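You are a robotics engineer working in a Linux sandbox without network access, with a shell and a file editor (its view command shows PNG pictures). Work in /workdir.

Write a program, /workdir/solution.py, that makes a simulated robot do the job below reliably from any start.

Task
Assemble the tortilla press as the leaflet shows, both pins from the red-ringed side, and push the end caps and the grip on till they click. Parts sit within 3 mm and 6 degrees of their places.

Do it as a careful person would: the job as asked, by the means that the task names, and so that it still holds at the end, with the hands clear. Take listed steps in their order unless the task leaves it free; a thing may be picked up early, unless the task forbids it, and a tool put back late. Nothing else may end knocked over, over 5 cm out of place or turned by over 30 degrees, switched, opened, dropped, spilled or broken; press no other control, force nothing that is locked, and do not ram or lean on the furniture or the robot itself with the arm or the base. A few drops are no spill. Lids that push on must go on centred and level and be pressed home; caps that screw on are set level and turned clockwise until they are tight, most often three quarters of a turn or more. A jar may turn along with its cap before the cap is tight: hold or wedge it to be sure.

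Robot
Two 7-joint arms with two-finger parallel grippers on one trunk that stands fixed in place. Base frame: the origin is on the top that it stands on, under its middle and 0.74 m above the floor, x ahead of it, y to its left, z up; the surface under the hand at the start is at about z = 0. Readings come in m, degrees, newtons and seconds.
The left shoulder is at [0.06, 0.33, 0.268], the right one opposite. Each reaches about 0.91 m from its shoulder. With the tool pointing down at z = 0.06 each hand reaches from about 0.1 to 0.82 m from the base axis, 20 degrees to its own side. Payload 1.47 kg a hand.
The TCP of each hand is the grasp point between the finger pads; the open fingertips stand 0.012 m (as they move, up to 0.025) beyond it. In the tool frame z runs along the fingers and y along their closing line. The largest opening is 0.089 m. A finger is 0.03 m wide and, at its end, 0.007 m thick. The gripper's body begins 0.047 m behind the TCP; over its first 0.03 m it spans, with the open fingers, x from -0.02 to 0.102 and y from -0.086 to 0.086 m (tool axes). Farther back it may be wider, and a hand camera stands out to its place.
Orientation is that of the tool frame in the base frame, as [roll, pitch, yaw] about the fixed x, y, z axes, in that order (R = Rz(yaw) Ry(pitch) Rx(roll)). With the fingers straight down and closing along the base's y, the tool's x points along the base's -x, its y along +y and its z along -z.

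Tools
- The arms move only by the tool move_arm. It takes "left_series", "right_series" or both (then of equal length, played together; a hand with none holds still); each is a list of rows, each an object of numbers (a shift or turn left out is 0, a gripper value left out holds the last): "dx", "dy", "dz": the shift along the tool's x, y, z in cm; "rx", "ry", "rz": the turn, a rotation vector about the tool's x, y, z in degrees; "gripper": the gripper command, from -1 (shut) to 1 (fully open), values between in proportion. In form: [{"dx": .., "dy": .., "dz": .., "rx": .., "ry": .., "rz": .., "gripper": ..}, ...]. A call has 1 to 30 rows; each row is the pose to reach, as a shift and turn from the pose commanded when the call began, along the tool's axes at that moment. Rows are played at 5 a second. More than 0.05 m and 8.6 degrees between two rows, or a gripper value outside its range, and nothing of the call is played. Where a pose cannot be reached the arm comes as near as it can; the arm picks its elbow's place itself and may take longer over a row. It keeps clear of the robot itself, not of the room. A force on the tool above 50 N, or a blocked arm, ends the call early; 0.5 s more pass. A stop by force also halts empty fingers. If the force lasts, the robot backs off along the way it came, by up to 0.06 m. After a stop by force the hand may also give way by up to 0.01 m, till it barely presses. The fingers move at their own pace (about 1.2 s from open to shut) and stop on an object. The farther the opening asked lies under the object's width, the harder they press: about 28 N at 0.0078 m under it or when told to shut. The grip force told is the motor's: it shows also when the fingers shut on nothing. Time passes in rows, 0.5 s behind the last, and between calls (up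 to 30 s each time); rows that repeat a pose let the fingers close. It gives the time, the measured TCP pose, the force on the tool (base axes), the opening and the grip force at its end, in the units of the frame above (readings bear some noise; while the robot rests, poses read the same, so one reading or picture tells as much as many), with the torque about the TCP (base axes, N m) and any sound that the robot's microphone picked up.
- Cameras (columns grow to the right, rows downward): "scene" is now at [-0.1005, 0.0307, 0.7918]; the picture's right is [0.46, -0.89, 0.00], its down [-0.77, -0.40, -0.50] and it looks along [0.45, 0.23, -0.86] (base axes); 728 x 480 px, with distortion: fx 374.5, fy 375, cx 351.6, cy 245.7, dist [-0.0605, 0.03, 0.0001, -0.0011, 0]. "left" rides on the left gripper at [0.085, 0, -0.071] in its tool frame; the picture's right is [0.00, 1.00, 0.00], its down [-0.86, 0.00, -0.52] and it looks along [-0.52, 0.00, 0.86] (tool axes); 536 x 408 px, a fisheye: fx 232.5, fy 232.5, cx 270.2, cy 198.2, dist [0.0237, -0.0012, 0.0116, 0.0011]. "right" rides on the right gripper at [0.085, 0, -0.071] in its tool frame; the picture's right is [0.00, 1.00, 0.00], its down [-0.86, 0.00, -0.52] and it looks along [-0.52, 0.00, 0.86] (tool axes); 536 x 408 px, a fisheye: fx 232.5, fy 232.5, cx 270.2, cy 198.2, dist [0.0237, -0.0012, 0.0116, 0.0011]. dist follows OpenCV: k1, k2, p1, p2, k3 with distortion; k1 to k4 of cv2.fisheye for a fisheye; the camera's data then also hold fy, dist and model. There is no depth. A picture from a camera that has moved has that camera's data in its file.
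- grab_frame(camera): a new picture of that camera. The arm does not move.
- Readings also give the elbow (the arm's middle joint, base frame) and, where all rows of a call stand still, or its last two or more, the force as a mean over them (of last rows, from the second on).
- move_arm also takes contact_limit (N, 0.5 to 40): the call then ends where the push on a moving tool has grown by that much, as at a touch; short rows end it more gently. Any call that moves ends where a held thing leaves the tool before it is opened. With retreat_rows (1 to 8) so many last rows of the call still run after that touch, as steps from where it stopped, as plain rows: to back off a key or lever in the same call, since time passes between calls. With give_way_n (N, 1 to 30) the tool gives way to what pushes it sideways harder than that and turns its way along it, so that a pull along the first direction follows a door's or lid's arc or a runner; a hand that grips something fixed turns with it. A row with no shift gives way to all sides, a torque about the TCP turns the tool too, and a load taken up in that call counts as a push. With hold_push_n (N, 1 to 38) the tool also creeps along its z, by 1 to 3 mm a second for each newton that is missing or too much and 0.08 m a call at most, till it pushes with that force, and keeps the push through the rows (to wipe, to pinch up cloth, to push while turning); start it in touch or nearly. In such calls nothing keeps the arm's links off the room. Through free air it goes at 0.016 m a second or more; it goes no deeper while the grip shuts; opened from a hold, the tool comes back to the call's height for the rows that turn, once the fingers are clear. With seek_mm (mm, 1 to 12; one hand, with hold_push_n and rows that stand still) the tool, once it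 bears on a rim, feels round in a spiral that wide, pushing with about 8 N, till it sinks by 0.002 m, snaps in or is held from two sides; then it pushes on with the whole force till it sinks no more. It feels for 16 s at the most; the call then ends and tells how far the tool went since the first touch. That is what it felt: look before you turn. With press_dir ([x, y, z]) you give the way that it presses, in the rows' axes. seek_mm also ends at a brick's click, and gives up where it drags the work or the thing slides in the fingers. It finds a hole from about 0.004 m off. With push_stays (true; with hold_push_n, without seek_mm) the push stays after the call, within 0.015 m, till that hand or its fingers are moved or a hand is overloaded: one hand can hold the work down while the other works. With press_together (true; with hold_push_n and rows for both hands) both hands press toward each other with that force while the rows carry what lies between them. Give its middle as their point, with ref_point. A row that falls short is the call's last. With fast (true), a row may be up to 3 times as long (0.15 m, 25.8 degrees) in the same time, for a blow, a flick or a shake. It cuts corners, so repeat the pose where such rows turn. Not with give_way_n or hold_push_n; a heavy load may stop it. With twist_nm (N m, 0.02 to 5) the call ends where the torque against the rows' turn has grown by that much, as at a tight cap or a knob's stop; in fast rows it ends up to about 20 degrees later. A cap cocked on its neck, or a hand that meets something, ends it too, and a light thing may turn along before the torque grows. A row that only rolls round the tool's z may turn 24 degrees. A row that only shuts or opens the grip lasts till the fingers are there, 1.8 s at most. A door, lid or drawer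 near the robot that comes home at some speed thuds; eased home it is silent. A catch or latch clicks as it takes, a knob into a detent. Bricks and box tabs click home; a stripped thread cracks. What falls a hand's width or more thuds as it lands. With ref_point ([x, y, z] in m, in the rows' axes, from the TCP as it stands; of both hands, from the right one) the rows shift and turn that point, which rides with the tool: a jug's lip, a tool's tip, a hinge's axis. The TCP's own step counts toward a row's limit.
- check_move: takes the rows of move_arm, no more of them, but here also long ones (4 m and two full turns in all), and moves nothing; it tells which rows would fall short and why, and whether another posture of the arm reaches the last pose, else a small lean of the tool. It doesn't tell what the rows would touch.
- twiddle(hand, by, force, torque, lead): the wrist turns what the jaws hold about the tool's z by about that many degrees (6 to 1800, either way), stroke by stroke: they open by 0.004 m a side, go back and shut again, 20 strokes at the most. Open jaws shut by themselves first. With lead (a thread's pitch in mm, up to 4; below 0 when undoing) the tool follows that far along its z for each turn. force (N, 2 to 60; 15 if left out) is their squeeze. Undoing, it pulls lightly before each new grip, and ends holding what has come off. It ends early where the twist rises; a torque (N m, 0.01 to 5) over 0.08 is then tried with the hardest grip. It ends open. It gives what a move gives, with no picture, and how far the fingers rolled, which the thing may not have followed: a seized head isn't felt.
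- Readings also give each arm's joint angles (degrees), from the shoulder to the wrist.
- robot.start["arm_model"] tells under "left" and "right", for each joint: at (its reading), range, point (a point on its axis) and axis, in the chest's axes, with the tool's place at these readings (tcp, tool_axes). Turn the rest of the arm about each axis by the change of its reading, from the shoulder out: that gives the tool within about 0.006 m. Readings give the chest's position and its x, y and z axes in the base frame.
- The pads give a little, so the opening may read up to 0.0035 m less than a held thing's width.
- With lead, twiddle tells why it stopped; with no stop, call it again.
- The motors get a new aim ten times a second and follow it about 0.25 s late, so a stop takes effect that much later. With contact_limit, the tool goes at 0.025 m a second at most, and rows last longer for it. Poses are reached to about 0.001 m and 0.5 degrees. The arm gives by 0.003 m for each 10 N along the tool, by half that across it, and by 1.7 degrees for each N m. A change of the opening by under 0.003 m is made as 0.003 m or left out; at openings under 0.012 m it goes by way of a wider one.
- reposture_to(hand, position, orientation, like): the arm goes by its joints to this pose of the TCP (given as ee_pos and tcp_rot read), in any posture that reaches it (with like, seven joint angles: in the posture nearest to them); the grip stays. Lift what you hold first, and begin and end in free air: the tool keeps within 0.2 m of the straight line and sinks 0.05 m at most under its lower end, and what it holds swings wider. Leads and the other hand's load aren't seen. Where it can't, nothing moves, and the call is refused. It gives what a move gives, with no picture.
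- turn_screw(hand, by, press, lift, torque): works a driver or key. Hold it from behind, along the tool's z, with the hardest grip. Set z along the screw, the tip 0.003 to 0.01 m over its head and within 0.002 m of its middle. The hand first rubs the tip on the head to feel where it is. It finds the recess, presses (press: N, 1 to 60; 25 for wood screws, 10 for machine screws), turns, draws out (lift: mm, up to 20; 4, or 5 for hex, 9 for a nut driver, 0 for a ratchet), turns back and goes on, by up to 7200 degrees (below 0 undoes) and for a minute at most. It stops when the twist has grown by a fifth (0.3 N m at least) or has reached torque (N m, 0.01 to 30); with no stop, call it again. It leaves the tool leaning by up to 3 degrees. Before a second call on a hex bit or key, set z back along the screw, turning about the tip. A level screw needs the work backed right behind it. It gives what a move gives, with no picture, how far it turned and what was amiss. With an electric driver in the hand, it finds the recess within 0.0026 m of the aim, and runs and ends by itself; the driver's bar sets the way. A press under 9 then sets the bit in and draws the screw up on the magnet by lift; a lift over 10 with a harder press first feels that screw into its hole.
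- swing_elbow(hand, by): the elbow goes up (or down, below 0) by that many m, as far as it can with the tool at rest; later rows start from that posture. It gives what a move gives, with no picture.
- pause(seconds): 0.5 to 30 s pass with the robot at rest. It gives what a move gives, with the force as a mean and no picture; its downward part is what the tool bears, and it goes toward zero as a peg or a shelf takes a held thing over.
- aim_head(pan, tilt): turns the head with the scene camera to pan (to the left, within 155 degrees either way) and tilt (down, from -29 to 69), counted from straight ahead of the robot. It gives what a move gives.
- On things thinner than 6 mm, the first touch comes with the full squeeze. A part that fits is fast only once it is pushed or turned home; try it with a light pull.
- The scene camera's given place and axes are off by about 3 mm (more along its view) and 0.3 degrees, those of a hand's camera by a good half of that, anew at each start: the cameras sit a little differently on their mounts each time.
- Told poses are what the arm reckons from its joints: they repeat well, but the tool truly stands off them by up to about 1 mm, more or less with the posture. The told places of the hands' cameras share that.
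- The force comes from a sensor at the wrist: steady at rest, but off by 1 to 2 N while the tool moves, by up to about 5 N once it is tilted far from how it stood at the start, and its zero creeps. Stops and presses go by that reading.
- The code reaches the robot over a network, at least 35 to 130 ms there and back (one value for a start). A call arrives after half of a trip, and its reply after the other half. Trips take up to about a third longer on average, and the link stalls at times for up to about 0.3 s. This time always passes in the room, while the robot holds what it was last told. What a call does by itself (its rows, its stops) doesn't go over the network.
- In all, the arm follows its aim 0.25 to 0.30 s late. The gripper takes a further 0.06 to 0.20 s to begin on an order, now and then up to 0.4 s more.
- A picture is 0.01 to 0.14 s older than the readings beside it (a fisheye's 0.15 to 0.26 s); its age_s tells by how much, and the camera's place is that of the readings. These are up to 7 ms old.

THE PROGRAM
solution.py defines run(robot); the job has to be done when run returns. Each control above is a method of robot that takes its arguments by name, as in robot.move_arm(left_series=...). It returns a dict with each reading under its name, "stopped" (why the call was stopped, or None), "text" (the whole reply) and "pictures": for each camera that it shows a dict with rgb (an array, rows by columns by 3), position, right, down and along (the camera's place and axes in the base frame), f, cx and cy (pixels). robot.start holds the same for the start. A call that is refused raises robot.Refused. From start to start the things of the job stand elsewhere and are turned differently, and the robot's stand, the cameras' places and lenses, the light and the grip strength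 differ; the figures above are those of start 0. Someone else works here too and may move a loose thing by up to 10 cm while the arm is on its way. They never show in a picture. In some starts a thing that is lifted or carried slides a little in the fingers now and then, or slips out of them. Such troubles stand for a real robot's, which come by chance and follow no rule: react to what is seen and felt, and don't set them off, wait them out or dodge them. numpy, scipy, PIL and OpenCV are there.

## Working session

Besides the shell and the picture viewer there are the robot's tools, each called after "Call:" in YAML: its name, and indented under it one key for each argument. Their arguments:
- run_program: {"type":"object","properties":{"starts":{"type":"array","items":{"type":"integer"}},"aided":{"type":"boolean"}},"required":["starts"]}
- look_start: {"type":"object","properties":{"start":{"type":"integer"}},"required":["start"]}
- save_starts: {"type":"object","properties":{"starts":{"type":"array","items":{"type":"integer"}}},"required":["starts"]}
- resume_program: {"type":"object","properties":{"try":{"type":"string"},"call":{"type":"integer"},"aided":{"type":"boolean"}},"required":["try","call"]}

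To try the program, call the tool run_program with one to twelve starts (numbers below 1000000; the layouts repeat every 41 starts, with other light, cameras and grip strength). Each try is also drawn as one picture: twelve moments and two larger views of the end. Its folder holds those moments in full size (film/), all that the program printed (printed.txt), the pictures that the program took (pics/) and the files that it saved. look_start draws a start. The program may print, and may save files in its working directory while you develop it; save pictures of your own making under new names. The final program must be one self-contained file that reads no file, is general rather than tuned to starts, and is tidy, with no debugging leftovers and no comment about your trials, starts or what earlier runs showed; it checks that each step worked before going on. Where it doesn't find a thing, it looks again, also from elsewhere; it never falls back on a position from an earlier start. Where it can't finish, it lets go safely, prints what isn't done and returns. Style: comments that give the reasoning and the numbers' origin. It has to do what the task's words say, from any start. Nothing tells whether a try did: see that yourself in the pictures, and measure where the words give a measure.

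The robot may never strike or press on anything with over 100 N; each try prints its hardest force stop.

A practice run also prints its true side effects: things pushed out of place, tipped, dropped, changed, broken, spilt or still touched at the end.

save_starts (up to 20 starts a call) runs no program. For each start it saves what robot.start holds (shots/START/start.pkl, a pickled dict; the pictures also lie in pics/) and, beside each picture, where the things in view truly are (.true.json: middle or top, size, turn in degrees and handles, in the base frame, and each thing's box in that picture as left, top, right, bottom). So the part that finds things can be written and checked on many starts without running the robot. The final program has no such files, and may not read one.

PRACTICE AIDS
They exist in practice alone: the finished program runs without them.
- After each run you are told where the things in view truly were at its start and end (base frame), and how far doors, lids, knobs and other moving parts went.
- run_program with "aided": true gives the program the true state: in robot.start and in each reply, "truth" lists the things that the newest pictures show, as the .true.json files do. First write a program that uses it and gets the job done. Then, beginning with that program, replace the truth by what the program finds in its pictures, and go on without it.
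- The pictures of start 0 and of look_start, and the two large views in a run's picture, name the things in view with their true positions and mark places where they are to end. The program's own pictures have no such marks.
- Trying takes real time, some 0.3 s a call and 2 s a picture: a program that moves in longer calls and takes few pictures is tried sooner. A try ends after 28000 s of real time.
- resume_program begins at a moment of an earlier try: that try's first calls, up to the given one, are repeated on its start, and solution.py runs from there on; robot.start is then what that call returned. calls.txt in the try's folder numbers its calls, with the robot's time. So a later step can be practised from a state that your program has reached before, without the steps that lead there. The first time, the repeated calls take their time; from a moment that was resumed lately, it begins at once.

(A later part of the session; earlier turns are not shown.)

Call:
run_program:
  starts: [52,62,64,65,66,67,68,69,70,71,72,73]
  aided: true

```text
start 52: the program ran to its end; ended at 509 s after 315 calls; force stops 0; side effects: none; picture: runs/027_start52/film.png
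truly, at the start (base frame, m): tortilla press base middle [0.285, 0.25, 0.036], turned -90.0 degrees; press liner middle [0.303, 0.054, 0.011], turned 174.0 degrees; pressing plate middle [0.323, 0.455, 0.013], turned 89.0 degrees; press lever middle [0.222, 0.586, 0.008], turned -84.0 degrees; press pin middle [0.388, -0.133, 0.02], turned -3.0 degrees; press pin middle [0.447, -0.136, 0.02], turned 177.0 degrees; lever grip middle [0.197, 0.661, 0.011], turned -95.0 degrees; end cap middle [0.21, -0.09, 0.01], turned -64.0 degrees; end cap middle [0.114, -0.063, 0.01], turned -69.0 degrees; leaflet middle [0.556, 0.321, 0.133], turned -94.0 degrees; pin rest middle [0.418, -0.128, 0.011], turned -93.0 degrees
truly, at the end (base frame, m): tortilla press base middle [0.292, 0.134, 0.036], turned -77.0 degrees; press liner middle [0.295, 0.119, 0.035], turned -77.0 degrees; pressing plate middle [0.272, 0.129, 0.041], turned -77.0 degrees; press lever middle [0.292, 0.134, 0.062], turned -77.0 degrees; press pin middle [0.18, 0.106, 0.038], turned 13.0 degrees; press pin middle [0.404, 0.158, 0.062], turned -165.0 degrees; lever grip middle [0.196, 0.111, 0.062], turned -77.0 degrees; end cap middle [0.172, 0.139, 0.038], turned -167.0 degrees; end cap middle [0.396, 0.191, 0.062], turned 9.0 degrees; leaflet middle [0.556, 0.321, 0.133], turned -94.0 degrees; pin rest middle [0.418, -0.128, 0.011], turned -93.0 degrees
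truly, parts that move: stove front left knob turns from 180 (shut) to 0 (open) degrees: 180 at the start, 180 to 180 on the way, 180 at the end

END calls=315 t=508.8 cpu=47

start 62: the program ran to its end; ended at 489 s after 306 calls; force stops 0; side effects: none; picture: runs/027_start62/film.png
truly, at the start (base frame, m): tortilla press base middle [0.373, -0.151, 0.036], turned -43.0 degrees; press liner middle [0.529, -0.263, 0.011], turned -135.0 degrees; pressing plate middle [0.249, 0.041, 0.013], turned 47.0 degrees; press lever middle [0.169, 0.19, 0.008], turned -50.0 degrees; press pin middle [0.682, -0.343, 0.02], turned 42.0 degrees; press pin middle [0.725, -0.303, 0.02], turned -137.0 degrees; lever grip middle [0.032, 0.156, 0.011], turned -15.0 degrees; end cap middle [0.384, -0.387, 0.01], turned -76.0 degrees; end cap middle [0.528, -0.485, 0.01], turned -32.0 degrees; leaflet middle [0.64, -0.007, 0.133], turned -49.0 degrees; pin rest middle [0.699, -0.318, 0.011], turned -47.0 degrees
truly, at the end (base frame, m): tortilla press base middle [0.375, -0.149, 0.036], turned -43.0 degrees; press liner middle [0.387, -0.159, 0.035], turned -43.0 degrees; pressing plate middle [0.361, -0.164, 0.041], turned -44.0 degrees; press lever middle [0.376, -0.148, 0.062], turned -43.0 degrees; press pin middle [0.296, -0.233, 0.038], turned 47.0 degrees; press pin middle [0.455, -0.066, 0.061], turned -133.0 degrees; lever grip middle [0.308, -0.22, 0.062], turned -43.0 degrees; end cap middle [0.431, -0.043, 0.061], turned -134.0 degrees; end cap middle [0.272, -0.21, 0.038], turned 47.0 degrees; leaflet middle [0.64, -0.007, 0.133], turned -49.0 degrees; pin rest middle [0.699, -0.318, 0.011], turned -48.0 degrees
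truly, parts that move: stove front left knob turns from 180 (shut) to 0 (open) degrees: 180 at the start, 180 to 180 on the way, 180 at the end

END calls=306 t=489.4 cpu=44

start 64: the program ran to its end; ended at 674 s after 415 calls; force stops 0; side effects: none; picture: runs/027_start64/film.png
truly, at the start (base frame, m): tortilla press base middle [0.262, 0.253, 0.036], turned -94.0 degrees; press liner middle [0.276, 0.053, 0.011], turned -174.0 degrees; pressing plate middle [0.204, 0.479, 0.013], turned -90.0 degrees; press lever middle [0.198, 0.597, 0.008], turned -90.0 degrees; press pin middle [0.439, -0.069, 0.02], turned 18.0 degrees; press pin middle [0.495, -0.051, 0.02], turned -162.0 degrees; lever grip middle [0.398, 0.671, 0.011], turned -86.0 degrees; end cap middle [0.128, -0.029, 0.01], turned -68.0 degrees; end cap middle [0.238, -0.152, 0.01], turned -90.0 degrees; pin rest middle [0.465, -0.054, 0.011], turned -72.0 degrees; leaflet middle [0.552, 0.364, 0.133], turned -86.0 degrees
truly, at the end (base frame, m): tortilla press base middle [0.305, 0.135, 0.036], turned -81.0 degrees; press liner middle [0.307, 0.119, 0.035], turned -80.0 degrees; pressing plate middle [0.286, 0.131, 0.041], turned -81.0 degrees; press lever middle [0.306, 0.135, 0.062], turned -81.0 degrees; press pin middle [0.192, 0.114, 0.039], turned 8.0 degrees; press pin middle [0.418, 0.152, 0.062], turned -171.0 degrees; lever grip middle [0.209, 0.119, 0.062], turned -81.0 degrees; end cap middle [0.413, 0.186, 0.062], turned 9.0 degrees; end cap middle [0.186, 0.148, 0.039], turned -168.0 degrees; pin rest middle [0.465, -0.054, 0.011], turned -72.0 degrees; leaflet middle [0.552, 0.364, 0.133], turned -86.0 degrees
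truly, parts that move: stove front left knob turns from 180 (shut) to 0 (open) degrees: 180 at the start, 180 to 180 on the way, 180 at the end
plate or lever doesn't stay straight x2
END calls=415 t=674.1 cpu=64

start 65: the program ran to its end; ended at 552 s after 338 calls; force stops 0; side effects: none; picture: runs/027_start65/film.png
truly, at the start (base frame, m): tortilla press base middle [0.301, 0.246, 0.036], turned -90.0 degrees; press liner middle [0.267, 0.037, 0.011], turned 176.0 degrees; pressing plate middle [0.358, 0.46, 0.013], turned -85.0 degrees; press lever middle [0.345, 0.62, 0.008], turned -90.0 degrees; press pin middle [0.346, -0.157, 0.02], turned 35.0 degrees; press pin middle [0.395, -0.123, 0.02], turned -145.0 degrees; lever grip middle [0.287, 0.672, 0.011], turned -114.0 degrees; end cap middle [0.25, -0.088, 0.01], turned -106.0 degrees; end cap middle [0.212, -0.174, 0.01], turned -89.0 degrees; leaflet middle [0.584, 0.25, 0.133], turned -90.0 degrees; pin rest middle [0.367, -0.134, 0.011], turned -55.0 degrees
truly, at the end (base frame, m): tortilla press base middle [0.346, 0.088, 0.036], turned -93.0 degrees; press liner middle [0.344, 0.073, 0.035], turned -93.0 degrees; pressing plate middle [0.326, 0.089, 0.041], turned -93.0 degrees; press lever middle [0.347, 0.088, 0.062], turned -93.0 degrees; press pin middle [0.461, 0.081, 0.062], turned -3.0 degrees; press pin middle [0.231, 0.093, 0.038], turned 177.0 degrees; lever grip middle [0.248, 0.093, 0.062], turned -93.0 degrees; end cap middle [0.462, 0.115, 0.062], turned -8.0 degrees; end cap middle [0.233, 0.127, 0.038], turned 177.0 degrees; pin rest middle [0.366, -0.135, 0.011], turned -55.0 degrees; leaflet middle [0.584, 0.25, 0.133], turned -90.0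 degrees
plate slipped out of fingers x1; lever isn't quite in its place x2
END calls=338 t=551.5 cpu=74

start 66: the program ran to its end; ended at 516 s after 320 calls; force stops 0; side effects: none; picture: runs/027_start66/film.png
truly, at the start (base frame, m): tortilla press base middle [0.389, -0.116, 0.036], turned -43.0 degrees; press liner middle [0.488, -0.306, 0.011], turned -132.0 degrees; pressing plate middle [0.212, 0.037, 0.013], turned -47.0 degrees; press lever middle [0.178, 0.186, 0.008], turned -46.0 degrees; press pin middle [0.692, -0.332, 0.02], turned 69.0 degrees; press pin middle [0.713, -0.277, 0.02], turned -111.0 degrees; lever grip middle [0.077, 0.162, 0.011], turned -47.0 degrees; end cap middle [0.529, -0.464, 0.01], turned -9.0 degrees; end cap middle [0.592, -0.435, 0.01], turned -61.0 degrees; leaflet middle [0.613, 0.058, 0.133], turned -46.0 degrees; pin rest middle [0.697, -0.302, 0.011], turned -21.0 degrees
truly, at the end (base frame, m): tortilla press base middle [0.39, -0.114, 0.036], turned -43.0 degrees; press liner middle [0.402, -0.125, 0.035], turned -43.0 degrees; pressing plate middle [0.377, -0.128, 0.041], turned -44.0 degrees; press lever middle [0.391, -0.112, 0.062], turned -43.0 degrees; press pin middle [0.471, -0.031, 0.061], turned 47.0 degrees; press pin middle [0.312, -0.198, 0.038], turned -133.0 degrees; lever grip middle [0.323, -0.184, 0.062], turned -43.0 degrees; end cap middle [0.446, -0.008, 0.061], turned 47.0 degrees; end cap middle [0.288, -0.175, 0.038], turned 47.0 degrees; leaflet middle [0.613, 0.058, 0.133], turned -46.0 degrees; pin rest middle [0.697, -0.301, 0.011], turned -21.0 degrees
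truly, parts that move: stove front left knob turns from 180 (shut) to 0 (open) degrees: 180 at the start, 180 to 180 on the way, 180 at the end

END calls=320 t=516.2 cpu=43

start 67: the program ran to its end; ended at 542 s after 325 calls; force stops 0; side effects: none; picture: runs/027_start67/film.png
truly, at the start (base frame, m): tortilla press base middle [0.276, 0.236, 0.036], turned -88.0 degrees; press liner middle [0.296, 0.042, 0.011], turned 177.0 degrees; pressing plate middle [0.25, 0.473, 0.013], turned 0.0 degrees; press lever middle [0.259, 0.616, 0.008], turned -87.0 degrees; press pin middle [0.299, -0.108, 0.02], turned -31.0 degrees; press pin middle [0.35, -0.139, 0.02], turned 149.0 degrees; lever grip middle [0.225, 0.703, 0.011], turned -103.0 degrees; end cap middle [0.163, 0.03, 0.01], turned -97.0 degrees; end cap middle [0.188, -0.14, 0.01], turned -102.0 degrees; pin rest middle [0.328, -0.118, 0.011], turned -121.0 degrees; leaflet middle [0.573, 0.317, 0.133], turned -88.0 degrees
truly, at the end (base frame, m): tortilla press base middle [0.316, 0.161, 0.036], turned -77.0 degrees; press liner middle [0.319, 0.146, 0.035], turned -76.0 degrees; pressing plate middle [0.295, 0.157, 0.041], turned -77.0 degrees; press lever middle [0.317, 0.161, 0.062], turned -77.0 degrees; press pin middle [0.204, 0.134, 0.039], turned 13.0 degrees; press pin middle [0.428, 0.186, 0.061], turned -167.0 degrees; lever grip middle [0.221, 0.138, 0.062], turned -77.0 degrees; end cap middle [0.42, 0.219, 0.061], turned 13.0 degrees; end cap middle [0.196, 0.166, 0.039], turned -165.0 degrees; leaflet middle [0.573, 0.317, 0.133], turned -88.0 degrees; pin rest middle [0.327, -0.118, 0.011], turned -121.0 degrees
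truly, parts that move: stove front left knob turns from 180 (shut) to 0 (open) degrees: 180 at the start, 180 to 180 on the way, 180 at the end

END calls=325 t=541.9 cpu=51

start 68: the program ran to its end; ended at 872 s after 567 calls; force stops 0; side effects: none; picture: runs/027_start68/film.png
truly, at the start (base frame, m): tortilla press base middle [0.368, 0.123, 0.036], turned -133.0 degrees; press liner middle [0.236, -0.027, 0.011], turned 132.0 degrees; pressing plate middle [0.503, 0.293, 0.013], turned -134.0 degrees; press lever middle [0.554, 0.459, 0.008], turned -137.0 degrees; press pin middle [0.101, -0.163, 0.02], turned -45.0 degrees; press pin middle [0.143, -0.204, 0.02], turned 136.0 degrees; lever grip middle [0.696, 0.447, 0.011], turned -165.0 degrees; end cap middle [0.166, -0.123, 0.01], turned -138.0 degrees; end cap middle [0.123, -0.085, 0.01], turned -112.0 degrees; leaflet middle [0.581, -0.034, 0.133], turned -131.0 degrees
truly, at the end (base frame, m): tortilla press base middle [0.369, 0.122, 0.036], turned -133.0 degrees; press liner middle [0.358, 0.11, 0.035], turned -133.0 degrees; pressing plate middle [0.354, 0.135, 0.041], turned -134.0 degrees; press lever middle [0.369, 0.121, 0.062], turned -133.0 degrees; press pin middle [0.451, 0.042, 0.061], turned -43.0 degrees; press pin middle [0.284, 0.2, 0.039], turned 137.0 degrees; lever grip middle [0.298, 0.189, 0.062], turned -133.0 degrees; end cap middle [0.475, 0.067, 0.061], turned 137.0 degrees; end cap middle [0.307, 0.224, 0.039], turned -44.0 degrees; leaflet middle [0.581, -0.034, 0.133], turned -131.0 degrees; pin rest middle [0.127, -0.179, 0.011], turned -134.0 degrees
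truly, parts that move: stove front left knob turns from 180 (shut) to 0 (open) degrees: 180 at the start, 180 to 180 on the way, 180 at the end
liner slipped out of fingers x1; cap didn't go onto pin x1; lever stopped above its seat x5
END calls=567 t=872.4 cpu=65

start 69: the program ran to its end; ended at 437 s after 273 calls; force stops 0; side effects: none; picture: runs/027_start69/film.png
truly, at the start (base frame, m): tortilla press base middle [0.358, -0.15, 0.036], turned -39.0 degrees; press liner middle [0.521, -0.275, 0.011], turned -136.0 degrees; pressing plate middle [0.211, -0.002, 0.013], turned -45.0 degrees; press lever middle [0.147, 0.167, 0.008], turned -50.0 degrees; press pin middle [0.64, -0.355, 0.02], turned 14.0 degrees; press pin middle [0.697, -0.341, 0.02], turned -166.0 degrees; lever grip middle [0.04, 0.187, 0.011], turned -79.0 degrees; end cap middle [0.464, -0.44, 0.01], turned -16.0 degrees; end cap middle [0.535, -0.49, 0.01], turned -36.0 degrees; leaflet middle [0.585, 0.044, 0.133], turned -43.0 degrees; pin rest middle [0.667, -0.342, 0.011], turned -76.0 degrees
truly, at the end (base frame, m): tortilla press base middle [0.36, -0.148, 0.036], turned -39.0 degrees; press liner middle [0.372, -0.158, 0.035], turned -39.0 degrees; pressing plate middle [0.347, -0.164, 0.041], turned -39.0 degrees; press lever middle [0.36, -0.147, 0.062], turned -39.0 degrees; press pin middle [0.433, -0.06, 0.062], turned 51.0 degrees; press pin middle [0.289, -0.239, 0.038], turned -129.0 degrees; lever grip middle [0.298, -0.224, 0.062], turned -39.0 degrees; end cap middle [0.262, -0.218, 0.038], turned -129.0 degrees; end cap middle [0.407, -0.039, 0.062], turned 51.0 degrees; leaflet middle [0.585, 0.044, 0.133], turned -43.0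 degrees; pin rest middle [0.667, -0.341, 0.011], turned -76.0 degrees
truly, parts that move: stove front left knob turns from 180 (shut) to 0 (open) degrees: 180 at the start, 180 to 180 on the way, 180 at the end

END calls=273 t=437.1 cpu=45

start 70: the program ran to its end; ended at 406 s after 252 calls; force stops 0; side effects: none; picture: runs/027_start70/film.png
truly, at the start (base frame, m): tortilla press base middle [0.392, -0.156, 0.036], turned -92.0 degrees; press liner middle [0.328, -0.353, 0.011], turned -176.0 degrees; pressing plate middle [0.434, 0.059, 0.013], turned -80.0 degrees; press lever middle [0.435, 0.196, 0.008], turned -83.0 degrees; press pin middle [0.529, -0.523, 0.02], turned 13.0 degrees; press pin middle [0.587, -0.51, 0.02], turned -167.0 degrees; lever grip middle [0.289, 0.265, 0.011], turned -99.0 degrees; end cap middle [0.267, -0.491, 0.01], turned -64.0 degrees; end cap middle [0.319, -0.528, 0.01], turned -72.0 degrees; leaflet middle [0.671, -0.223, 0.133], turned -89.0 degrees; pin rest middle [0.556, -0.51, 0.011], turned -77.0 degrees
truly, at the end (base frame, m): tortilla press base middle [0.397, -0.156, 0.036], turned -92.0 degrees; press liner middle [0.397, -0.173, 0.035], turned -92.0 degrees; pressing plate middle [0.377, -0.156, 0.041], turned -92.0 degrees; press lever middle [0.399, -0.157, 0.062], turned -92.0 degrees; press pin middle [0.512, -0.161, 0.062], turned -2.0 degrees; press pin middle [0.282, -0.154, 0.038], turned 178.0 degrees; lever grip middle [0.3, -0.154, 0.062], turned -92.0 degrees; end cap middle [0.283, -0.12, 0.038], turned 178.0 degrees; end cap middle [0.513, -0.128, 0.062], turned 178.0 degrees; leaflet middle [0.671, -0.223, 0.133], turned -89.0 degrees; pin rest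 middle [0.557, -0.51, 0.011], turned -78.0 degrees
truly, parts that move: stove front left knob turns from 180 (shut) to 0 (open) degrees: 180 at the start, 180 to 180 on the way, 180 at the end

END calls=252 t=405.9 cpu=40

start 71: the program ran to its end; ended at 532 s after 310 calls; force stops 0; side effects: none; picture: runs/027_start71/film.png
truly, at the start (base frame, m): tortilla press base middle [0.372, -0.207, 0.036], turned -44.0 degrees; press liner middle [0.508, -0.353, 0.011], turned -129.0 degrees; pressing plate middle [0.201, -0.076, 0.013], turned -47.0 degrees; press lever middle [0.123, 0.023, 0.008], turned -43.0 degrees; press pin middle [0.744, -0.375, 0.02], turned 81.0 degrees; press pin middle [0.753, -0.317, 0.02], turned -99.0 degrees; lever grip middle [0.109, 0.176, 0.011], turned -46.0 degrees; end cap middle [0.46, -0.534, 0.01], turned -50.0 degrees; end cap middle [0.503, -0.586, 0.01], turned -14.0 degrees; leaflet middle [0.491, 0.05, 0.133], turned -51.0 degrees
truly, at the end (base frame, m): tortilla press base middle [0.375, -0.204, 0.036], turned -44.0 degrees; press liner middle [0.386, -0.214, 0.035], turned -44.0 degrees; pressing plate middle [0.361, -0.219, 0.041], turned -44.0 degrees; press lever middle [0.376, -0.203, 0.062], turned -44.0 degrees; press pin middle [0.296, -0.288, 0.038], turned 46.0 degrees; press pin middle [0.456, -0.122, 0.061], turned -134.0 degrees; lever grip middle [0.307, -0.274, 0.062], turned -44.0 degrees; end cap middle [0.431, -0.099, 0.061], turned -134.0 degrees; end cap middle [0.272, -0.264, 0.038], turned -134.0 degrees; leaflet middle [0.491, 0.05, 0.133], turned -51.0 degrees
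truly, parts that move: stove front left knob turns from 180 (shut) to 0 (open) degrees: 180 at the start, 180 to 180 on the way, 180 at the end
lever stopped above its seat x1
END calls=310 t=531.6 cpu=73

start 72: the program ran to its end; ended at 624 s after 370 calls; force stops 0; side effects: none; picture: runs/027_start72/film.png
truly, at the start (base frame, m): tortilla press base middle [0.341, -0.26, 0.036], turned -90.0 degrees; press liner middle [0.361, -0.453, 0.011], turned -180.0 degrees; pressing plate middle [0.423, -0.062, 0.013], turned -88.0 degrees; press lever middle [0.358, 0.114, 0.008], turned -93.0 degrees; press pin middle [0.455, -0.641, 0.02], turned 38.0 degrees; press pin middle [0.501, -0.605, 0.02], turned -142.0 degrees; lever grip middle [0.403, 0.165, 0.011], turned -106.0 degrees; end cap middle [0.354, -0.584, 0.01], turned -58.0 degrees; end cap middle [0.228, -0.554, 0.01], turned -91.0 degrees; leaflet middle [0.657, -0.248, 0.133], turned -91.0 degrees; pin rest middle [0.474, -0.618, 0.011], turned -52.0 degrees
truly, at the end (base frame, m): tortilla press base middle [0.375, -0.058, 0.036], turned -68.0 degrees; press liner middle [0.381, -0.074, 0.035], turned -68.0 degrees; pressing plate middle [0.357, -0.065, 0.041], turned -69.0 degrees; press lever middle [0.377, -0.057, 0.062], turned -69.0 degrees; press pin middle [0.483, -0.017, 0.062], turned 19.0 degrees; press pin middle [0.269, -0.101, 0.039], turned -158.0 degrees; lever grip middle [0.285, -0.093, 0.062], turned -69.0 degrees; end cap middle [0.471, 0.015, 0.062], turned -149.0 degrees; end cap middle [0.257, -0.07, 0.039], turned -158.0 degrees; leaflet middle [0.657, -0.248, 0.133], turned -91.0 degrees
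truly, parts that move: stove front left knob turns from 180 (shut) to 0 (open) degrees: 180 at the start, 180 to 180 on the way, 180 at the end

END calls=370 t=623.9 cpu=75

start 73: the program ran to its end; ended at 409 s after 240 calls; force stops 0; side effects: none; picture: runs/027_start73/film.png
truly, at the start (base frame, m): tortilla press base middle [0.383, -0.157, 0.036], turned -94.0 degrees; press liner middle [0.401, -0.354, 0.011], turned 177.0 degrees; pressing plate middle [0.446, 0.076, 0.013], turned -96.0 degrees; press lever middle [0.38, 0.212, 0.008], turned -84.0 degrees; press pin middle [0.438, -0.523, 0.02], turned 4.0 degrees; press pin middle [0.497, -0.518, 0.02], turned -175.0 degrees; lever grip middle [0.474, 0.278, 0.011], turned -76.0 degrees; end cap middle [0.273, -0.392, 0.01], turned -71.0 degrees; end cap middle [0.181, -0.472, 0.01], turned -92.0 degrees; pin rest middle [0.467, -0.514, 0.011], turned -86.0 degrees; leaflet middle [0.672, -0.136, 0.133], turned -90.0 degrees
truly, at the end (base frame, m): tortilla press base middle [0.388, -0.157, 0.036], turned -94.0 degrees; press liner middle [0.387, -0.173, 0.035], turned -94.0 degrees; pressing plate middle [0.368, -0.157, 0.041], turned -94.0 degrees; press lever middle [0.39, -0.158, 0.062], turned -94.0 degrees; press pin middle [0.273, -0.151, 0.038], turned -4.0 degrees; press pin middle [0.503, -0.167, 0.062], turned 177.0 degrees; lever grip middle [0.291, -0.151, 0.062], turned -94.0 degrees; end cap middle [0.505, -0.133, 0.062], turned -178.0 degrees; end cap middle [0.275, -0.117, 0.038], turned 176.0 degrees; pin rest middle [0.467, -0.514, 0.011], turned -86.0 degrees; leaflet middle [0.672, -0.136, 0.133], turned -90.0 degrees
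truly, parts that move: stove front left knob turns from 180 (shut) to 0 (open) degrees: 180 at the start, 180 to 180 on the way, 180 at the end

END calls=240 t=408.6 cpu=38
```

```bash
cd /workdir && ls && ls runs | tail -20 && export OMP_NUM_THREADS=1 OPENBLAS_NUM_THREADS=1 && python3 tools/score.py 27 && wc -l src/*
```

```text
exp
layouts.txt
pics
runs
shots
solution.py
src
start0
tools
025_start62
025_start63
026_start1
026_start15
026_start22
026_start29
026_start62
026_start8
027_start52
027_start62
027_start64
027_start65
027_start66
027_start67
027_start68
027_start69
027_start70
027_start71
027_start72
027_start73
027_52 liner(-1.2 -0.5 0|0) plate(0.4 -0.6 0|0) lever(0.0 -2.0 0|0) grip(0.8 -1.7 0|0) pin 1 pin 1 cap 1 cap 0 
027_62 liner(-0.9 0.9 0|0) plate(-0.0 -0.5 0|-1) lever(0.0 -0.6 0|0) grip(-0.6 -0.6 0|0) pin -1 pin 1 cap 1 cap -1 
027_64 liner(-0.4 -0.5 0|1) plate(1.0 0.6 0|0) lever(0.2 -1.0 0|0) grip(0.8 -0.3 0|0) pin 2 pin -0 cap -1 cap 1 
027_65 liner(-1.4 -1.2 0|0) plate(0.0 -0.0 0|0) lever(-0.1 -1.0 0|0) grip(0.1 -1.1 0|0) pin -0 pin 0 cap -1 cap -1 
027_66 liner(-0.2 0.1 0|0) plate(0.0 0.9 0|-1) lever(-0.6 0.1 0|0) grip(-1.3 0.1 0|0) pin 2 pin -1 cap 1 cap -0 
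027_67 liner(-1.2 -0.5 0|1) plate(-0.8 -1.4 0|0) lever(0.2 -1.0 0|0) grip(1.0 -0.7 0|0) pin 0 pin -0 cap -1 cap 1 
027_68 liner(-0.2 0.1 0|0) plate(0.7 0.2 0|-1) lever(0.7 -1.3 0|0) grip(-0.6 -0.6 0|0) pin 2 pin -0 cap 0 cap 0 
027_69 liner(-0.9 -0.2 0|0) plate(-0.0 -0.6 0|0) lever(-0.6 -1.2 0|0) grip(-0.4 -1.1 0|0) pin 0 pin 1 cap 0 cap 0 
027_70 liner(0.5 0.6 0|0) plate(0.7 0.0 0|0) lever(0.9 0.0 0|0) grip(1.4 -0.0 0|0) pin -0 pin 1 cap 1 cap 0 
027_71 liner(-1.6 0.4 0|0) plate(0.3 -0.5 0|0) lever(0.0 -0.6 0|0) grip(-0.3 -0.6 0|0) pin 1 pin 0 cap -0 cap 0 
027_72 liner(0.6 -0.4 0|0) plate(-0.3 0.7 0|-1) lever(-0.2 0.2 0|-1) grip(-1.3 0.4 0|-1) pin 1 pin -1 cap 1 cap -1 
027_73 liner(-0.5 0.1 0|0) plate(1.4 0.0 0|0) lever(0.9 0.1 0|0) grip(0.8 -0.2 0|0) pin 1 pin 1 cap 0 cap 0 
   110 src/a_geom.py
   117 src/b_solids.py
    58 src/c_parts.py
   198 src/d_camera.py
   111 src/e_search.py
   116 src/f_body.py
   197 src/g_room.py
   238 src/h_arm.py
   227 src/i_plan.py
   353 src/j_sight.py
   440 src/k_job.py
  2165 total
```

```bash
cd /workdir && cat src/k_job.py
```

```text
# ----------------------------------------------------------------------------
# The job
# ----------------------------------------------------------------------------

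class Job:
    def __init__(self, robot):
        self.link, self.room = Link(robot), Room()
        self.arms = {side: Arm(self.link, self.room, side) for side in SHOULDER}
        for side, arm in self.arms.items():
            arm.other = self.arms[OTHER[side]]
        self.sight, self.planner = Sight(self.link, self.room, self.arms), Planner(self.room)

    def pick(self, arm, part, G, seat):
        """Grips the part and lifts it. Gives False, with nothing touched, if it lies otherwise than planned."""
        kind, planned, seated = part.kind, part.pose, part.carrier is not None
        for _ in range(3):
            before = part.pose
            arm.go(pose(HOVER) @ part.pose @ G, kind.opening, [part.pose @ G])
            picture = self.sight.look(arm.side)
            if self.sight.track(part, picture, (3, 3, 0, 0, 0, 4), (8, 8, 0, 0, 0, 10)) is False:
                self.sight.find(part, picture)
                return False
            if np.any(np.greater(gap(planned, part.pose), (0.015, 15))):
                return False
            if np.all(np.less(gap(before, part.pose), (0.004, 4))):
                break
        # If the grip fails, the part is searched anew; a small one on the press can't have gone far.
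        part.inspected = seated and kind not in LARGE
        if not arm.descend(part.pose @ G, 6):
            raise Mishap(f"the fingers met something on their way down to the {part.name}")
        width = arm.grip()
        # The lever's bar is 11.4 mm wide and 15 mm high, so the jaws tell if it has fallen on its side.
        on_side = kind is LEVERS and abs(width - 15.6 * MM) < 1.4 * MM
        if abs(width - kind.width) > 2.2 * MM and not on_side:
            raise Mishap(f"the fingers didn't close on the {part.name}")
        arm.load, part.inspected, part.bound, part.home = part, True, False, None if seated else part.pose
        part.put(part.pose, arm)
        # What is already on the press has to come off the way that it went on.
        if seated and not arm.line(moved(arm.pose, seat.outward(self.room.base.pose)), 0.004, contact_limit=8):
            self.leave(arm, self.room.base)
            raise Mishap(f"the {part.name} doesn't come off the press")
        arm.lift(0.045)
        if on_side:
            self.roll_over(arm)
        return not on_side

    def roll_over(self, arm):
        """No hand can turn the lever by a right angle close to the table. So it is passed to the other
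        hand, which lays it down upright."""
        lever, taker = arm.load, arm.other
        lever.put(lever.pose @ shift(z=-2.3 * MM), arm)
        giving, taking, T = self.planner.handover(arm.side, lever)
        arm.go(giving)
        taker.go(taking @ shift(z=-0.05), LEVERS.opening + 6 * MM)
        if not taker.line(taking, 0.005, contact_limit=6) or abs(taker.grip() - LEVERS.width) > 2.2 * MM:
            taker.release(LEVERS.opening + 6 * MM)
            taker.line(taking @ shift(z=-0.05))
            raise Mishap("the other hand didn't get hold of the lever")
        arm.release(LEVERS.opening + 6 * MM)
        taker.load, lever.home = lever, None
        lever.put(T, taker)
        arm.line(giving @ shift(z=-0.05))
        self.lay(taker, self.planner.resting_place(taker.side, lever))
        lever.inspected = False

    def leave(self, arm, carrier=None):
        part = arm.load
        arm.release(part.kind.opening)
        part.put(part.pose, carrier)
        arm.lift(0.045)

    def lay(self, arm, place):
        """Lays what the hand holds on the table."""
        part = arm.load
        arm.go(pose(HOVER) @ place @ inv(part.offset))
        part.inspected = self.sight.track_load(arm, self.sight.look(arm.side))
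        self.lower(arm, place)
        self.leave(arm)
        part.put(place)

    def lower(self, arm, place):
        """Lowers the load till its weight is off the hand and it presses with some 3 N, for which
        the arm gives by up to 4 mm. Tells how far above its place it stopped. A mere brush
        may stop it too, so it goes on once more."""
        goal = place @ inv(arm.load.offset)
        near, below = pose(0.006 * UP) @ goal, pose(-0.004 * UP) @ goal
        for _ in range(2):
            arm.follow(steps(arm.pose, near, 0.005) + steps(near, below, 0.002),
                       contact_limit=7 if arm.load.kind is PLATES else 4)
            height = arm.load.pose[2, 3] - place[2, 3]
            if height < 0.003:
                break
        return height

    def fetch(self, part, seat):
        """Gets the part into a hand that can bring it to its seat."""
        self.inspect_base()
        if isinstance(part.carrier, Arm):
            if part.bound:
                return part.carrier
            self.recover(lay_down=True)
        for _ in range(6):
            if not part.inspected:
                self.sight.inspect(part)
            ways, holds = self.planner.direct(part, seat), self.planner.holds(part)
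            if not ways or ways[0][0] > 2:
                aside = self.planner.lay_aside(part, seat, holds[:8]) if holds else None
                if aside and (not ways or aside[0] + (3 if part.kind is PINS else 1) < ways[0][0]):
                    _, side, G, place = aside
                    if self.pick(self.arms[side], part, G, seat):
                        self.lay(self.arms[side], place)
                    continue
            if not ways:
                part.inspected = part.carrier is not None
                raise Mishap(f"no hand can take the {part.name} to its place")
            _, side, G = ways[0]
            if self.pick(self.arms[side], part, G, seat):
                part.bound = True
                return self.arms[side]
        raise Mishap(f"the {part.name} couldn't be taken up")

    def inspect_base(self):
        """After a search, the base's place is only roughly known. A disc in the hand would hide it."""
        if not self.room.base.inspected:
            self.recover(lay_down=any(part.carrier in self.arms.values() for part in self.room.parts[:2]))
            self.sight.inspect(self.room.base)

    def measure_base(self, picture):
        if self.sight.track_base(picture) is False:
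            self.sight.find(self.room.base, picture)
            raise Mishap("the base wasn't where it had been")

    def present(self, arm, seat):
        way = seat.way(self.room.base.pose) @ inv(arm.load.offset)
        arm.go(way[0], then=way[1:])
        self.align(arm, seat)

    def align(self, arm, seat):
        """Brings the load to the stand-off before its seat. Load and press are measured in the same
        picture, so that the errors of the arm and the camera's place cancel."""
        part, lever = arm.load, self.room.parts[2]
        for _ in range(4):
            picture = self.sight.look(arm.side)
            if self.sight.track_load(arm, picture) is False:
                raise Mishap(f"the {part.name} doesn't sit in the fingers as it should")
            self.measure_base(picture)
            press = self.room.base.pose
            if part.kind is GRIPS:
                # The lever has play on its pin, so the grip is lined up with the lever itself.
                lever.offset = flat(*lever.offset[:2, 3], yaw_of(lever.offset), LEVER_SEAT.pose[2, 3])
                self.sight.track(lever, picture, (0.5, 0.5, 0, 0, 0, 0.7), (1, 1, 0, 0, 0, 3))
                press = lever.pose @ inv(LEVER_SEAT.pose)
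            goal = seat.way(press)[1] @ inv(part.offset)
            distance, angle = gap(arm.pose, goal)
            if not arm.descend(goal, 5):
                raise Mishap(f"the {part.name} met something before its place")
            if distance < 0.003 and angle < 2:
                break

    def let_go(self, arm, seat):
        """Leaves the load on the press and looks from above whether it stays in its seat."""
        part, base = arm.load, self.room.base
        self.leave(arm, base)
        part.put(base.pose @ seat.pose, base)
        picture = self.sight.look(arm.side)
        self.measure_base(picture)
        if not self.sight.track(part, picture, (1.5, 1.5, 0.5, 0, 0, 1), (6, 6, 1, 0, 0, 5)):
            self.sight.find(part, picture)
            raise Mishap(f"the {part.name} didn't stay on the press")
        if not seat.holds(part):
            raise Mishap(f"the {part.name} isn't quite in its place")

    def lay_in(self, part, seat):
        """Liner, plate and lever are lowered into their seats. If a lug or an eye lands on an ear,
        it is tried 2 mm (1 degree about the dish's middle) to either side."""
        base, aim = self.room.base, seat
        arm = self.fetch(part, seat)
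        self.present(arm, seat)
        for turned in (1, -1, None):
            arm.way_out = arm.pose
            if self.lower(arm, base.pose @ aim.pose) < 0.003:
                return self.let_go(arm, seat)
            arm.draw_back()
            if turned:
                aim = seat.at(turn("z", turned) @ seat.pose)
                self.align(arm, aim)
        raise Mishap(f"the {part.name} stopped above its seat")

    def slide(self, arm, seat, force, beyond):
        """Pushes the load along its axis to its seat. Tells by how much it stopped short."""
        place = self.room.base.pose @ seat.pose
        inward = -unit(seat.outward(self.room.base.pose))
        if arm.way_out is None:
            arm.way_out = arm.pose
        arm.line(moved(place, beyond * inward) @ inv(arm.load.offset), 0.004, contact_limit=force)
        return (place - arm.measured @ arm.load.offset)[:3, 3] @ inward

    def insert_pin(self, pin, k):
        """A pin slides in loosely; 5 N is less than moves the press. The camera looks down on its tip and
        tells its height least well, so a tip that meets the ear is tried higher and lower."""
        hinged, seat = self.room.parts[1 + k], PIN_SEATS[k]
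        if pin.carrier is not self.room.base and not SEATS[1 + k].holds(hinged):
            self.recover(lay_down=True)
            self.lay_in(hinged, SEATS[1 + k])
        arm, aim, blocked = self.fetch(pin, seat), seat, 0
        self.present(arm, seat)
        for tipped in (2.5, -2.5, 5, 8, None):
            short = self.slide(arm, aim, 5, 0.001)
            # Under 30 mm short, the tip is through the hinged part, and only has to find the far ear's hole.
            if 0.003 < short < 0.03:
                short = self.slide(arm, aim, 7, 0.002)
            if short < 0.003:
                return self.let_go(arm, seat)
            arm.draw_back()
            # 35 to 55 mm short, the tip is through the ear, and it is the hinged part that is in its way.
            blocked += 0.035 < short < 0.055
            if blocked == 2:
                self.recover(lay_down=True)
                self.lay_in(hinged, SEATS[1 + k])
                break
            if tipped:
                aim = seat.at(seat.pose @ turn("y", tipped))
                self.align(arm, aim)
        raise Mishap("the pin didn't go through")

    def track_pin(self, pin, k, picture):
        """In its ears, a pin can only have slid along them."""
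        guesses = ((self.room.base.pose @ PIN_SEATS[k].pose @ shift(out * MM), 8, 0.1) for out in range(0, 25, 5))
        return self.sight.track(pin, picture, (2, 0.5, 0.3, 0, 0, 0.5), (6, 0.5, 0.3, 0, 0, 2), guesses=guesses)

    def put_cap(self, pin, cap, k):
        """The cap goes on up to its catch and then takes the loose pin along for the last 2 mm. If the pin
        has gone farther, the cap isn't on and would fall off; it is then tried higher and lower."""
        seat = CAP_SEATS[k]
        for raised in (0, 0.8, -0.8):
            if not PIN_SEATS[k].holds(pin):
                self.recover(lay_down=True)
                self.insert_pin(pin, k)
            arm, aim = self.fetch(cap, seat), seat.at(shift(z=raised * MM) @ seat.pose)
            self.present(arm, aim)
            short = self.slide(arm, aim, 5, 0)
            seen = self.track_pin(pin, k, self.sight.look(arm.side))
            if seen and short + (pin.offset - PIN_SEATS[k].pose)[0, 3] < 0.006:
                return self.let_go(arm, seat)
            arm.draw_back()
            self.track_pin(pin, k, self.sight.look(arm.side))
        raise Mishap("the cap didn't go onto the pin")

    def worker(self, tools, opening):
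        """The arm and the one of these tool poses at the press that suit each other best."""
        ways = [(cost + 0.5 * gap(arm.pose, self.room.base.pose @ G)[0], arm, G) for arm in self.arms.values()
                for cost, G in zip(self.planner.working(arm.side, tools, opening), tools)]
        cost, arm, G = min(ways, key=lambda way: way[0])
        if not np.isfinite(cost):
            raise Mishap("no hand reaches its place at the press")
        return arm, G

    def click_cap(self, pin, cap, tools):
        """The cap's catch takes more force than would push the press away, so one hand squeezes
        the pin's head and the cap together."""
        base = self.room.base
        self.inspect_base()
        arm, G = self.worker(tools, OPEN)
        arm.go(pose(0.7 * HOVER) @ base.pose @ G, OPEN, [base.pose @ G])
        picture = self.sight.look(arm.side)
        self.measure_base(picture)
        for part in (pin, cap):
            self.sight.track(part, picture, (1.5, 0.5, 0.3, 0, 0, 0.5), (6, 0.5, 0.3, 0, 0, 2))
        head, end = pin.offset[0, 3] + PIN.high[0], cap.offset[0, 3] + CAP.low[0]
        if not arm.descend(base.pose @ shift((head + end) / 2) @ G, 4):
            raise Mishap("the jaws didn't go over the pin and its cap")
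        self.link.heard = ""
        length = arm.grip()
        # The pair may have play between the ears; it is left with the pin's head against its ear.
        arm.line(base.pose @ shift(-0.001) @ G, 0.002)
        arm.release(OPEN)
        arm.lift(0.05)
        # Clicked together they measure 81.3 mm in the jaws, loose 2 mm more.
        if "snap" not in self.link.heard and not 0.0795 < length < 0.0822:
            raise Mishap("the cap didn't click")

    def push_grip(self, grip):
        """The grip clicks at 16 N and the press slides at 9 N, so the other hand holds it by an ear."""
        base, lever, seat = self.room.base, self.room.parts[2], GRIP_SEAT
        arm = self.fetch(grip, seat)
        holder = arm.other
        costs = self.planner.holding(arm.side, base.pose @ seat.pose @ inv(grip.offset))[0]
        if not np.isfinite(costs.min()):
            raise Mishap("the other hand can't hold the press")
        G = HOLDS[costs.argmin()]
        self.present(arm, seat)
        holder.go(pose(HOVER) @ base.pose @ G, HOLD_OPENING)
        self.measure_base(self.sight.look(holder.side))
        if not holder.descend(base.pose @ G, 6):
            raise Mishap("the fingers met something on their way down to the ear")
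        holder.grip()
        # The spigot's taper catches the grip from 2 mm off; if it doesn't, the grip is tried all round that.
        for across, up in ((0, 0), (0, 2.5), (0, -2.5), (2.5, 1), (-2.5, 1), (0, 5)):
            aim = seat.at(shift(across * MM, 0, up * MM) @ seat.pose)
            self.align(arm, aim)
            if self.slide(arm, aim.at(lever.offset @ inv(LEVER_SEAT.pose) @ aim.pose), 8, -0.045) < 0.05:
                break
            arm.draw_back()
        else:
            raise Mishap("the grip didn't go onto the lever")
        if self.slide(arm, seat, 10, -0.006) > 0.012:
            raise Mishap("the grip sticks on the lever")
        # Both arms give by some 0.5 mm for each newton, so the hand aims well beyond the seat.
        self.link.heard = ""
        for beyond in (0.012, 0.016, 0.020, 0.025):
            self.slide(arm, seat, 28, beyond)
            if "snap" in self.link.heard or arm.push > 27:
                break
        arm.ease()
        if "snap" not in self.link.heard:
            raise Mishap("the grip didn't click")
        arm.release(grip.kind.opening)
        grip.put(base.pose @ seat.pose, base)
        holder.release(HOLD_OPENING)
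        holder.lift(0.06)
        arm.lift(0.06)

    def askew(self, part, seat, picture):
        """How far a hinged part's middle lies to the side of its place."""
        if not self.sight.track(part, picture, (1.5, 1.5, 0.5, 0, 0, 1), (6, 3, 1, 0, 0, 5)):
            raise Mishap(f"the {part.name} doesn't show in its place")
        return abs(apply(part.offset, part.kind.middle)[0] - apply(seat.pose, part.kind.middle)[0])

    def true_up(self, *hinged):
        """Plate and lever have some degrees of play on their pins. The finished press is looked over, and a
        part that is off by over half of the 3 mm allowed is gripped and drawn straight."""
        base = self.room.base
        for _ in range(4):
            self.inspect_base()
            picture = self.sight.view(apply(base.pose, BASE.hull), UP, 0.15)
            if picture is None:
                raise Mishap("no hand gets a view of the press")
            self.measure_base(picture)
            off, part, seat = max(((self.askew(*pair, picture), *pair) for pair in hinged), key=lambda item: item[0])
            if off < 1.6 * MM:
                return
            arm, G = self.worker([seat.pose @ G for G in part.kind.grasps], part.kind.opening)
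            arm.go(pose(HOVER) @ base.pose @ G, part.kind.opening, [base.pose @ G])
            picture = self.sight.look(arm.side)
            self.measure_base(picture)
            self.askew(part, seat, picture)
            start = part.pose @ inv(seat.pose) @ G
            if not arm.descend(start, 6):
                raise Mishap(f"the fingers met something on their way down to the {part.name}")
            arm.grip()
            # Only the swing is undone: along the press, the pin holds the part.
            along = apply(inv(base.pose), start[:3, 3])[1] - G[1, 3]
            arm.line(base.pose @ shift(0, along) @ G, 0.002)
            arm.release(part.kind.opening)
            part.put(base.pose @ seat.pose, base)
            arm.lift(0.06)
        raise Mishap("the plate or the lever doesn't stay straight")

    def make_reachable(self):
        """Draws the press to where the arms get at both its hinges and at the lever's end."""
        for thing in [self.room.base] + self.room.parts:
            if not thing.inspected:
                self.sight.inspect(thing)
        for _ in range(3):
            way = self.planner.work_place()
            if way is None:
                return
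            side, G, places = way
            arm, base = self.arms[side], self.room.base
            arm.go(pose(1.5 * HOVER) @ base.pose @ G, TOW_OPENING, np.array(places[::3]) @ G)
            self.measure_base(self.sight.look(side))
            goal = base.pose @ G
            if not arm.descend(goal, 6):
                raise Mishap("the fingers met something on their way down to the base")
            arm.grip()
            arm.follow([goal @ inv(G) @ inv(places[0]) @ T @ G for T in places[1:] + places[-1:]])
            place = arm.measured @ inv(G)
            base.put(flat(*place[:2, 3], yaw_of(place)))
            arm.release(TOW_OPENING)
            arm.lift(0.075)
            base.inspected = False
            picture = self.sight.view(apply(base.pose, BASE.hull), UP, 0.14) or self.sight.look(side)
            base.inspected = bool(self.sight.track_base(picture))
            self.inspect_base()
            self.sight.track(self.room.parts[1], picture, (1.5, 1.5, 0, 0, 0, 1), (6, 6, 0, 0, 0, 3))

    def recover(self, lay_down):
        """Gets both hands out of the work. A load stays in its hand, unless it is to be gripped anew."""
        for arm in sorted(self.arms.values(), key=lambda arm: arm.load is None):
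            if arm.load is None and (arm.gripping or arm.opening < 0.02):
                arm.release(max(arm.opening + 14 * MM, 0.035))
            elif arm.load and not arm.draw_back():
                self.leave(arm, self.room.base)
            if arm.pose[2, 3] < 0.11:
                arm.lift(0.12 - arm.pose[2, 3])
        for arm in self.arms.values():
            if arm.met is not None:
                spot, arm.met = arm.met, None
                self.sight.review(spot)
            if arm.load and lay_down:
                self.lay(arm, self.planner.resting_place(arm.side, arm.load))

    def attempt(self, step, *arguments):
        for count in range(8):
            try:
                if count:
                    self.recover(lay_down=count % 2 == 0)
                return step(*arguments)
            except Mishap as mishap:
                print("Mishap:", mishap)
                trouble = mishap
        raise trouble

    def assemble(self):
        liner, plate, lever, grip, *small = self.room.parts
        tasks = [("find the parts", self.sight.survey), ("lay in the liner", self.lay_in, liner, LINER_SEAT),
                 ("lay on the plate", self.lay_in, plate, PLATE_SEAT), ("place the press", self.make_reachable)]
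        for k, hinge in enumerate(("plate", "lever")):
            pin, cap = small[k], small[2 + k]
            tasks += [("lay in the lever", self.lay_in, lever, LEVER_SEAT)] * k
            tasks += [(f"pin the {hinge}", self.insert_pin, pin, k),
                      (f"cap the {hinge}'s pin", self.put_cap, pin, cap, k),
                      (f"click the {hinge}'s cap", self.click_cap, pin, cap, SQUEEZES[k])]
        tasks += [("push on the grip", self.push_grip, grip),
                  ("true up the plate and the lever", self.true_up, (plate, PLATE_SEAT), (grip, GRIP_SEAT))]
        for k, (_, *step) in enumerate(tasks):
            try:
                self.attempt(*step)
            except Mishap:
                print("Not done:", ", ".join(task[0] for task in tasks[k:]))
                with contextlib.suppress(Mishap):
                    self.attempt(self.recover, True)
                return
        print("Done: the press is assembled.")


def run(robot):
    Job(robot).assemble()
```

```bash
cd /workdir && grep -n "" runs/027_start68/trace.txt | sed -n 1,260p | cut -c1-200 | grep -n -i -E "mishap|lever|step|===" | head -80; wc -l runs/027_start68/trace.txt
```

```text
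2:2:   #24 search base(367.9 122.8 0.0 | 0.0 0.0 -132.9); liner(247.5 -40.6 0.0 | 0.0 0.0 131.2); plate(522.5 276.2 0.0 | 0.0 0.0 -133.2); lever(631.6 374.9 8.0 | 0.0 0.0 -137.1); grip(705.8 409.1 11.0 
11:11:Mishap: the liner slipped out of the fingers
47:47:#76 t=120.9 inspect lever
48:48:   #79 search lever(631.0 377.2 8.0 | 0.0 0.0 -136.6)
173:173:Mishap: the cap didn't go onto the pin
219:219:#327 t=534.6 pick lever left lean 0 at (631.0 377.2 8.0 | 0.0 0.0 -136.6)
220:220:   #331 track lever True 0.95/0.95/0.95 n=169 d=(0.1 0.7 0.0 | 0.0 0.0 -0.1)
223:223:   #339 track lever held True 0.61/0.61/0.68 n=101 d=(0.5 -1.5 -10.9 | -6.4 -0.0 -0.2)
226:226:   #341 track lever held True 0.65/0.65/0.65 n=107 d=(0.1 0.1 0.1 | -0.0 -0.0 0.1)
233:233:   #346 track lever held True 0.63/0.62/0.65 n=103 d=(0.2 0.1 0.1 | 0.0 -0.0 -0.3)
240:240:   #351 track lever held True 0.64/0.64/0.64 n=101 d=(-0.0 -0.1 0.2 | 0.1 0.0 0.0)
243:243:   #353 track lever held True 0.68/0.68/0.68 n=102 d=(0.2 -0.0 0.2 | 0.1 0.0 -0.2)
250:250:Mishap: the lever stopped above its seat
253:253:   #360 track lever held True 0.65/0.65/0.66 n=103 d=(-0.2 0.0 0.1 | 0.0 0.0 0.2)
256:256:   #362 track lever held True 0.63/0.63/0.62 n=107 d=(-0.2 -0.0 -0.0 | -0.0 0.0 0.2)
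470 runs/027_start68/trace.txt
```

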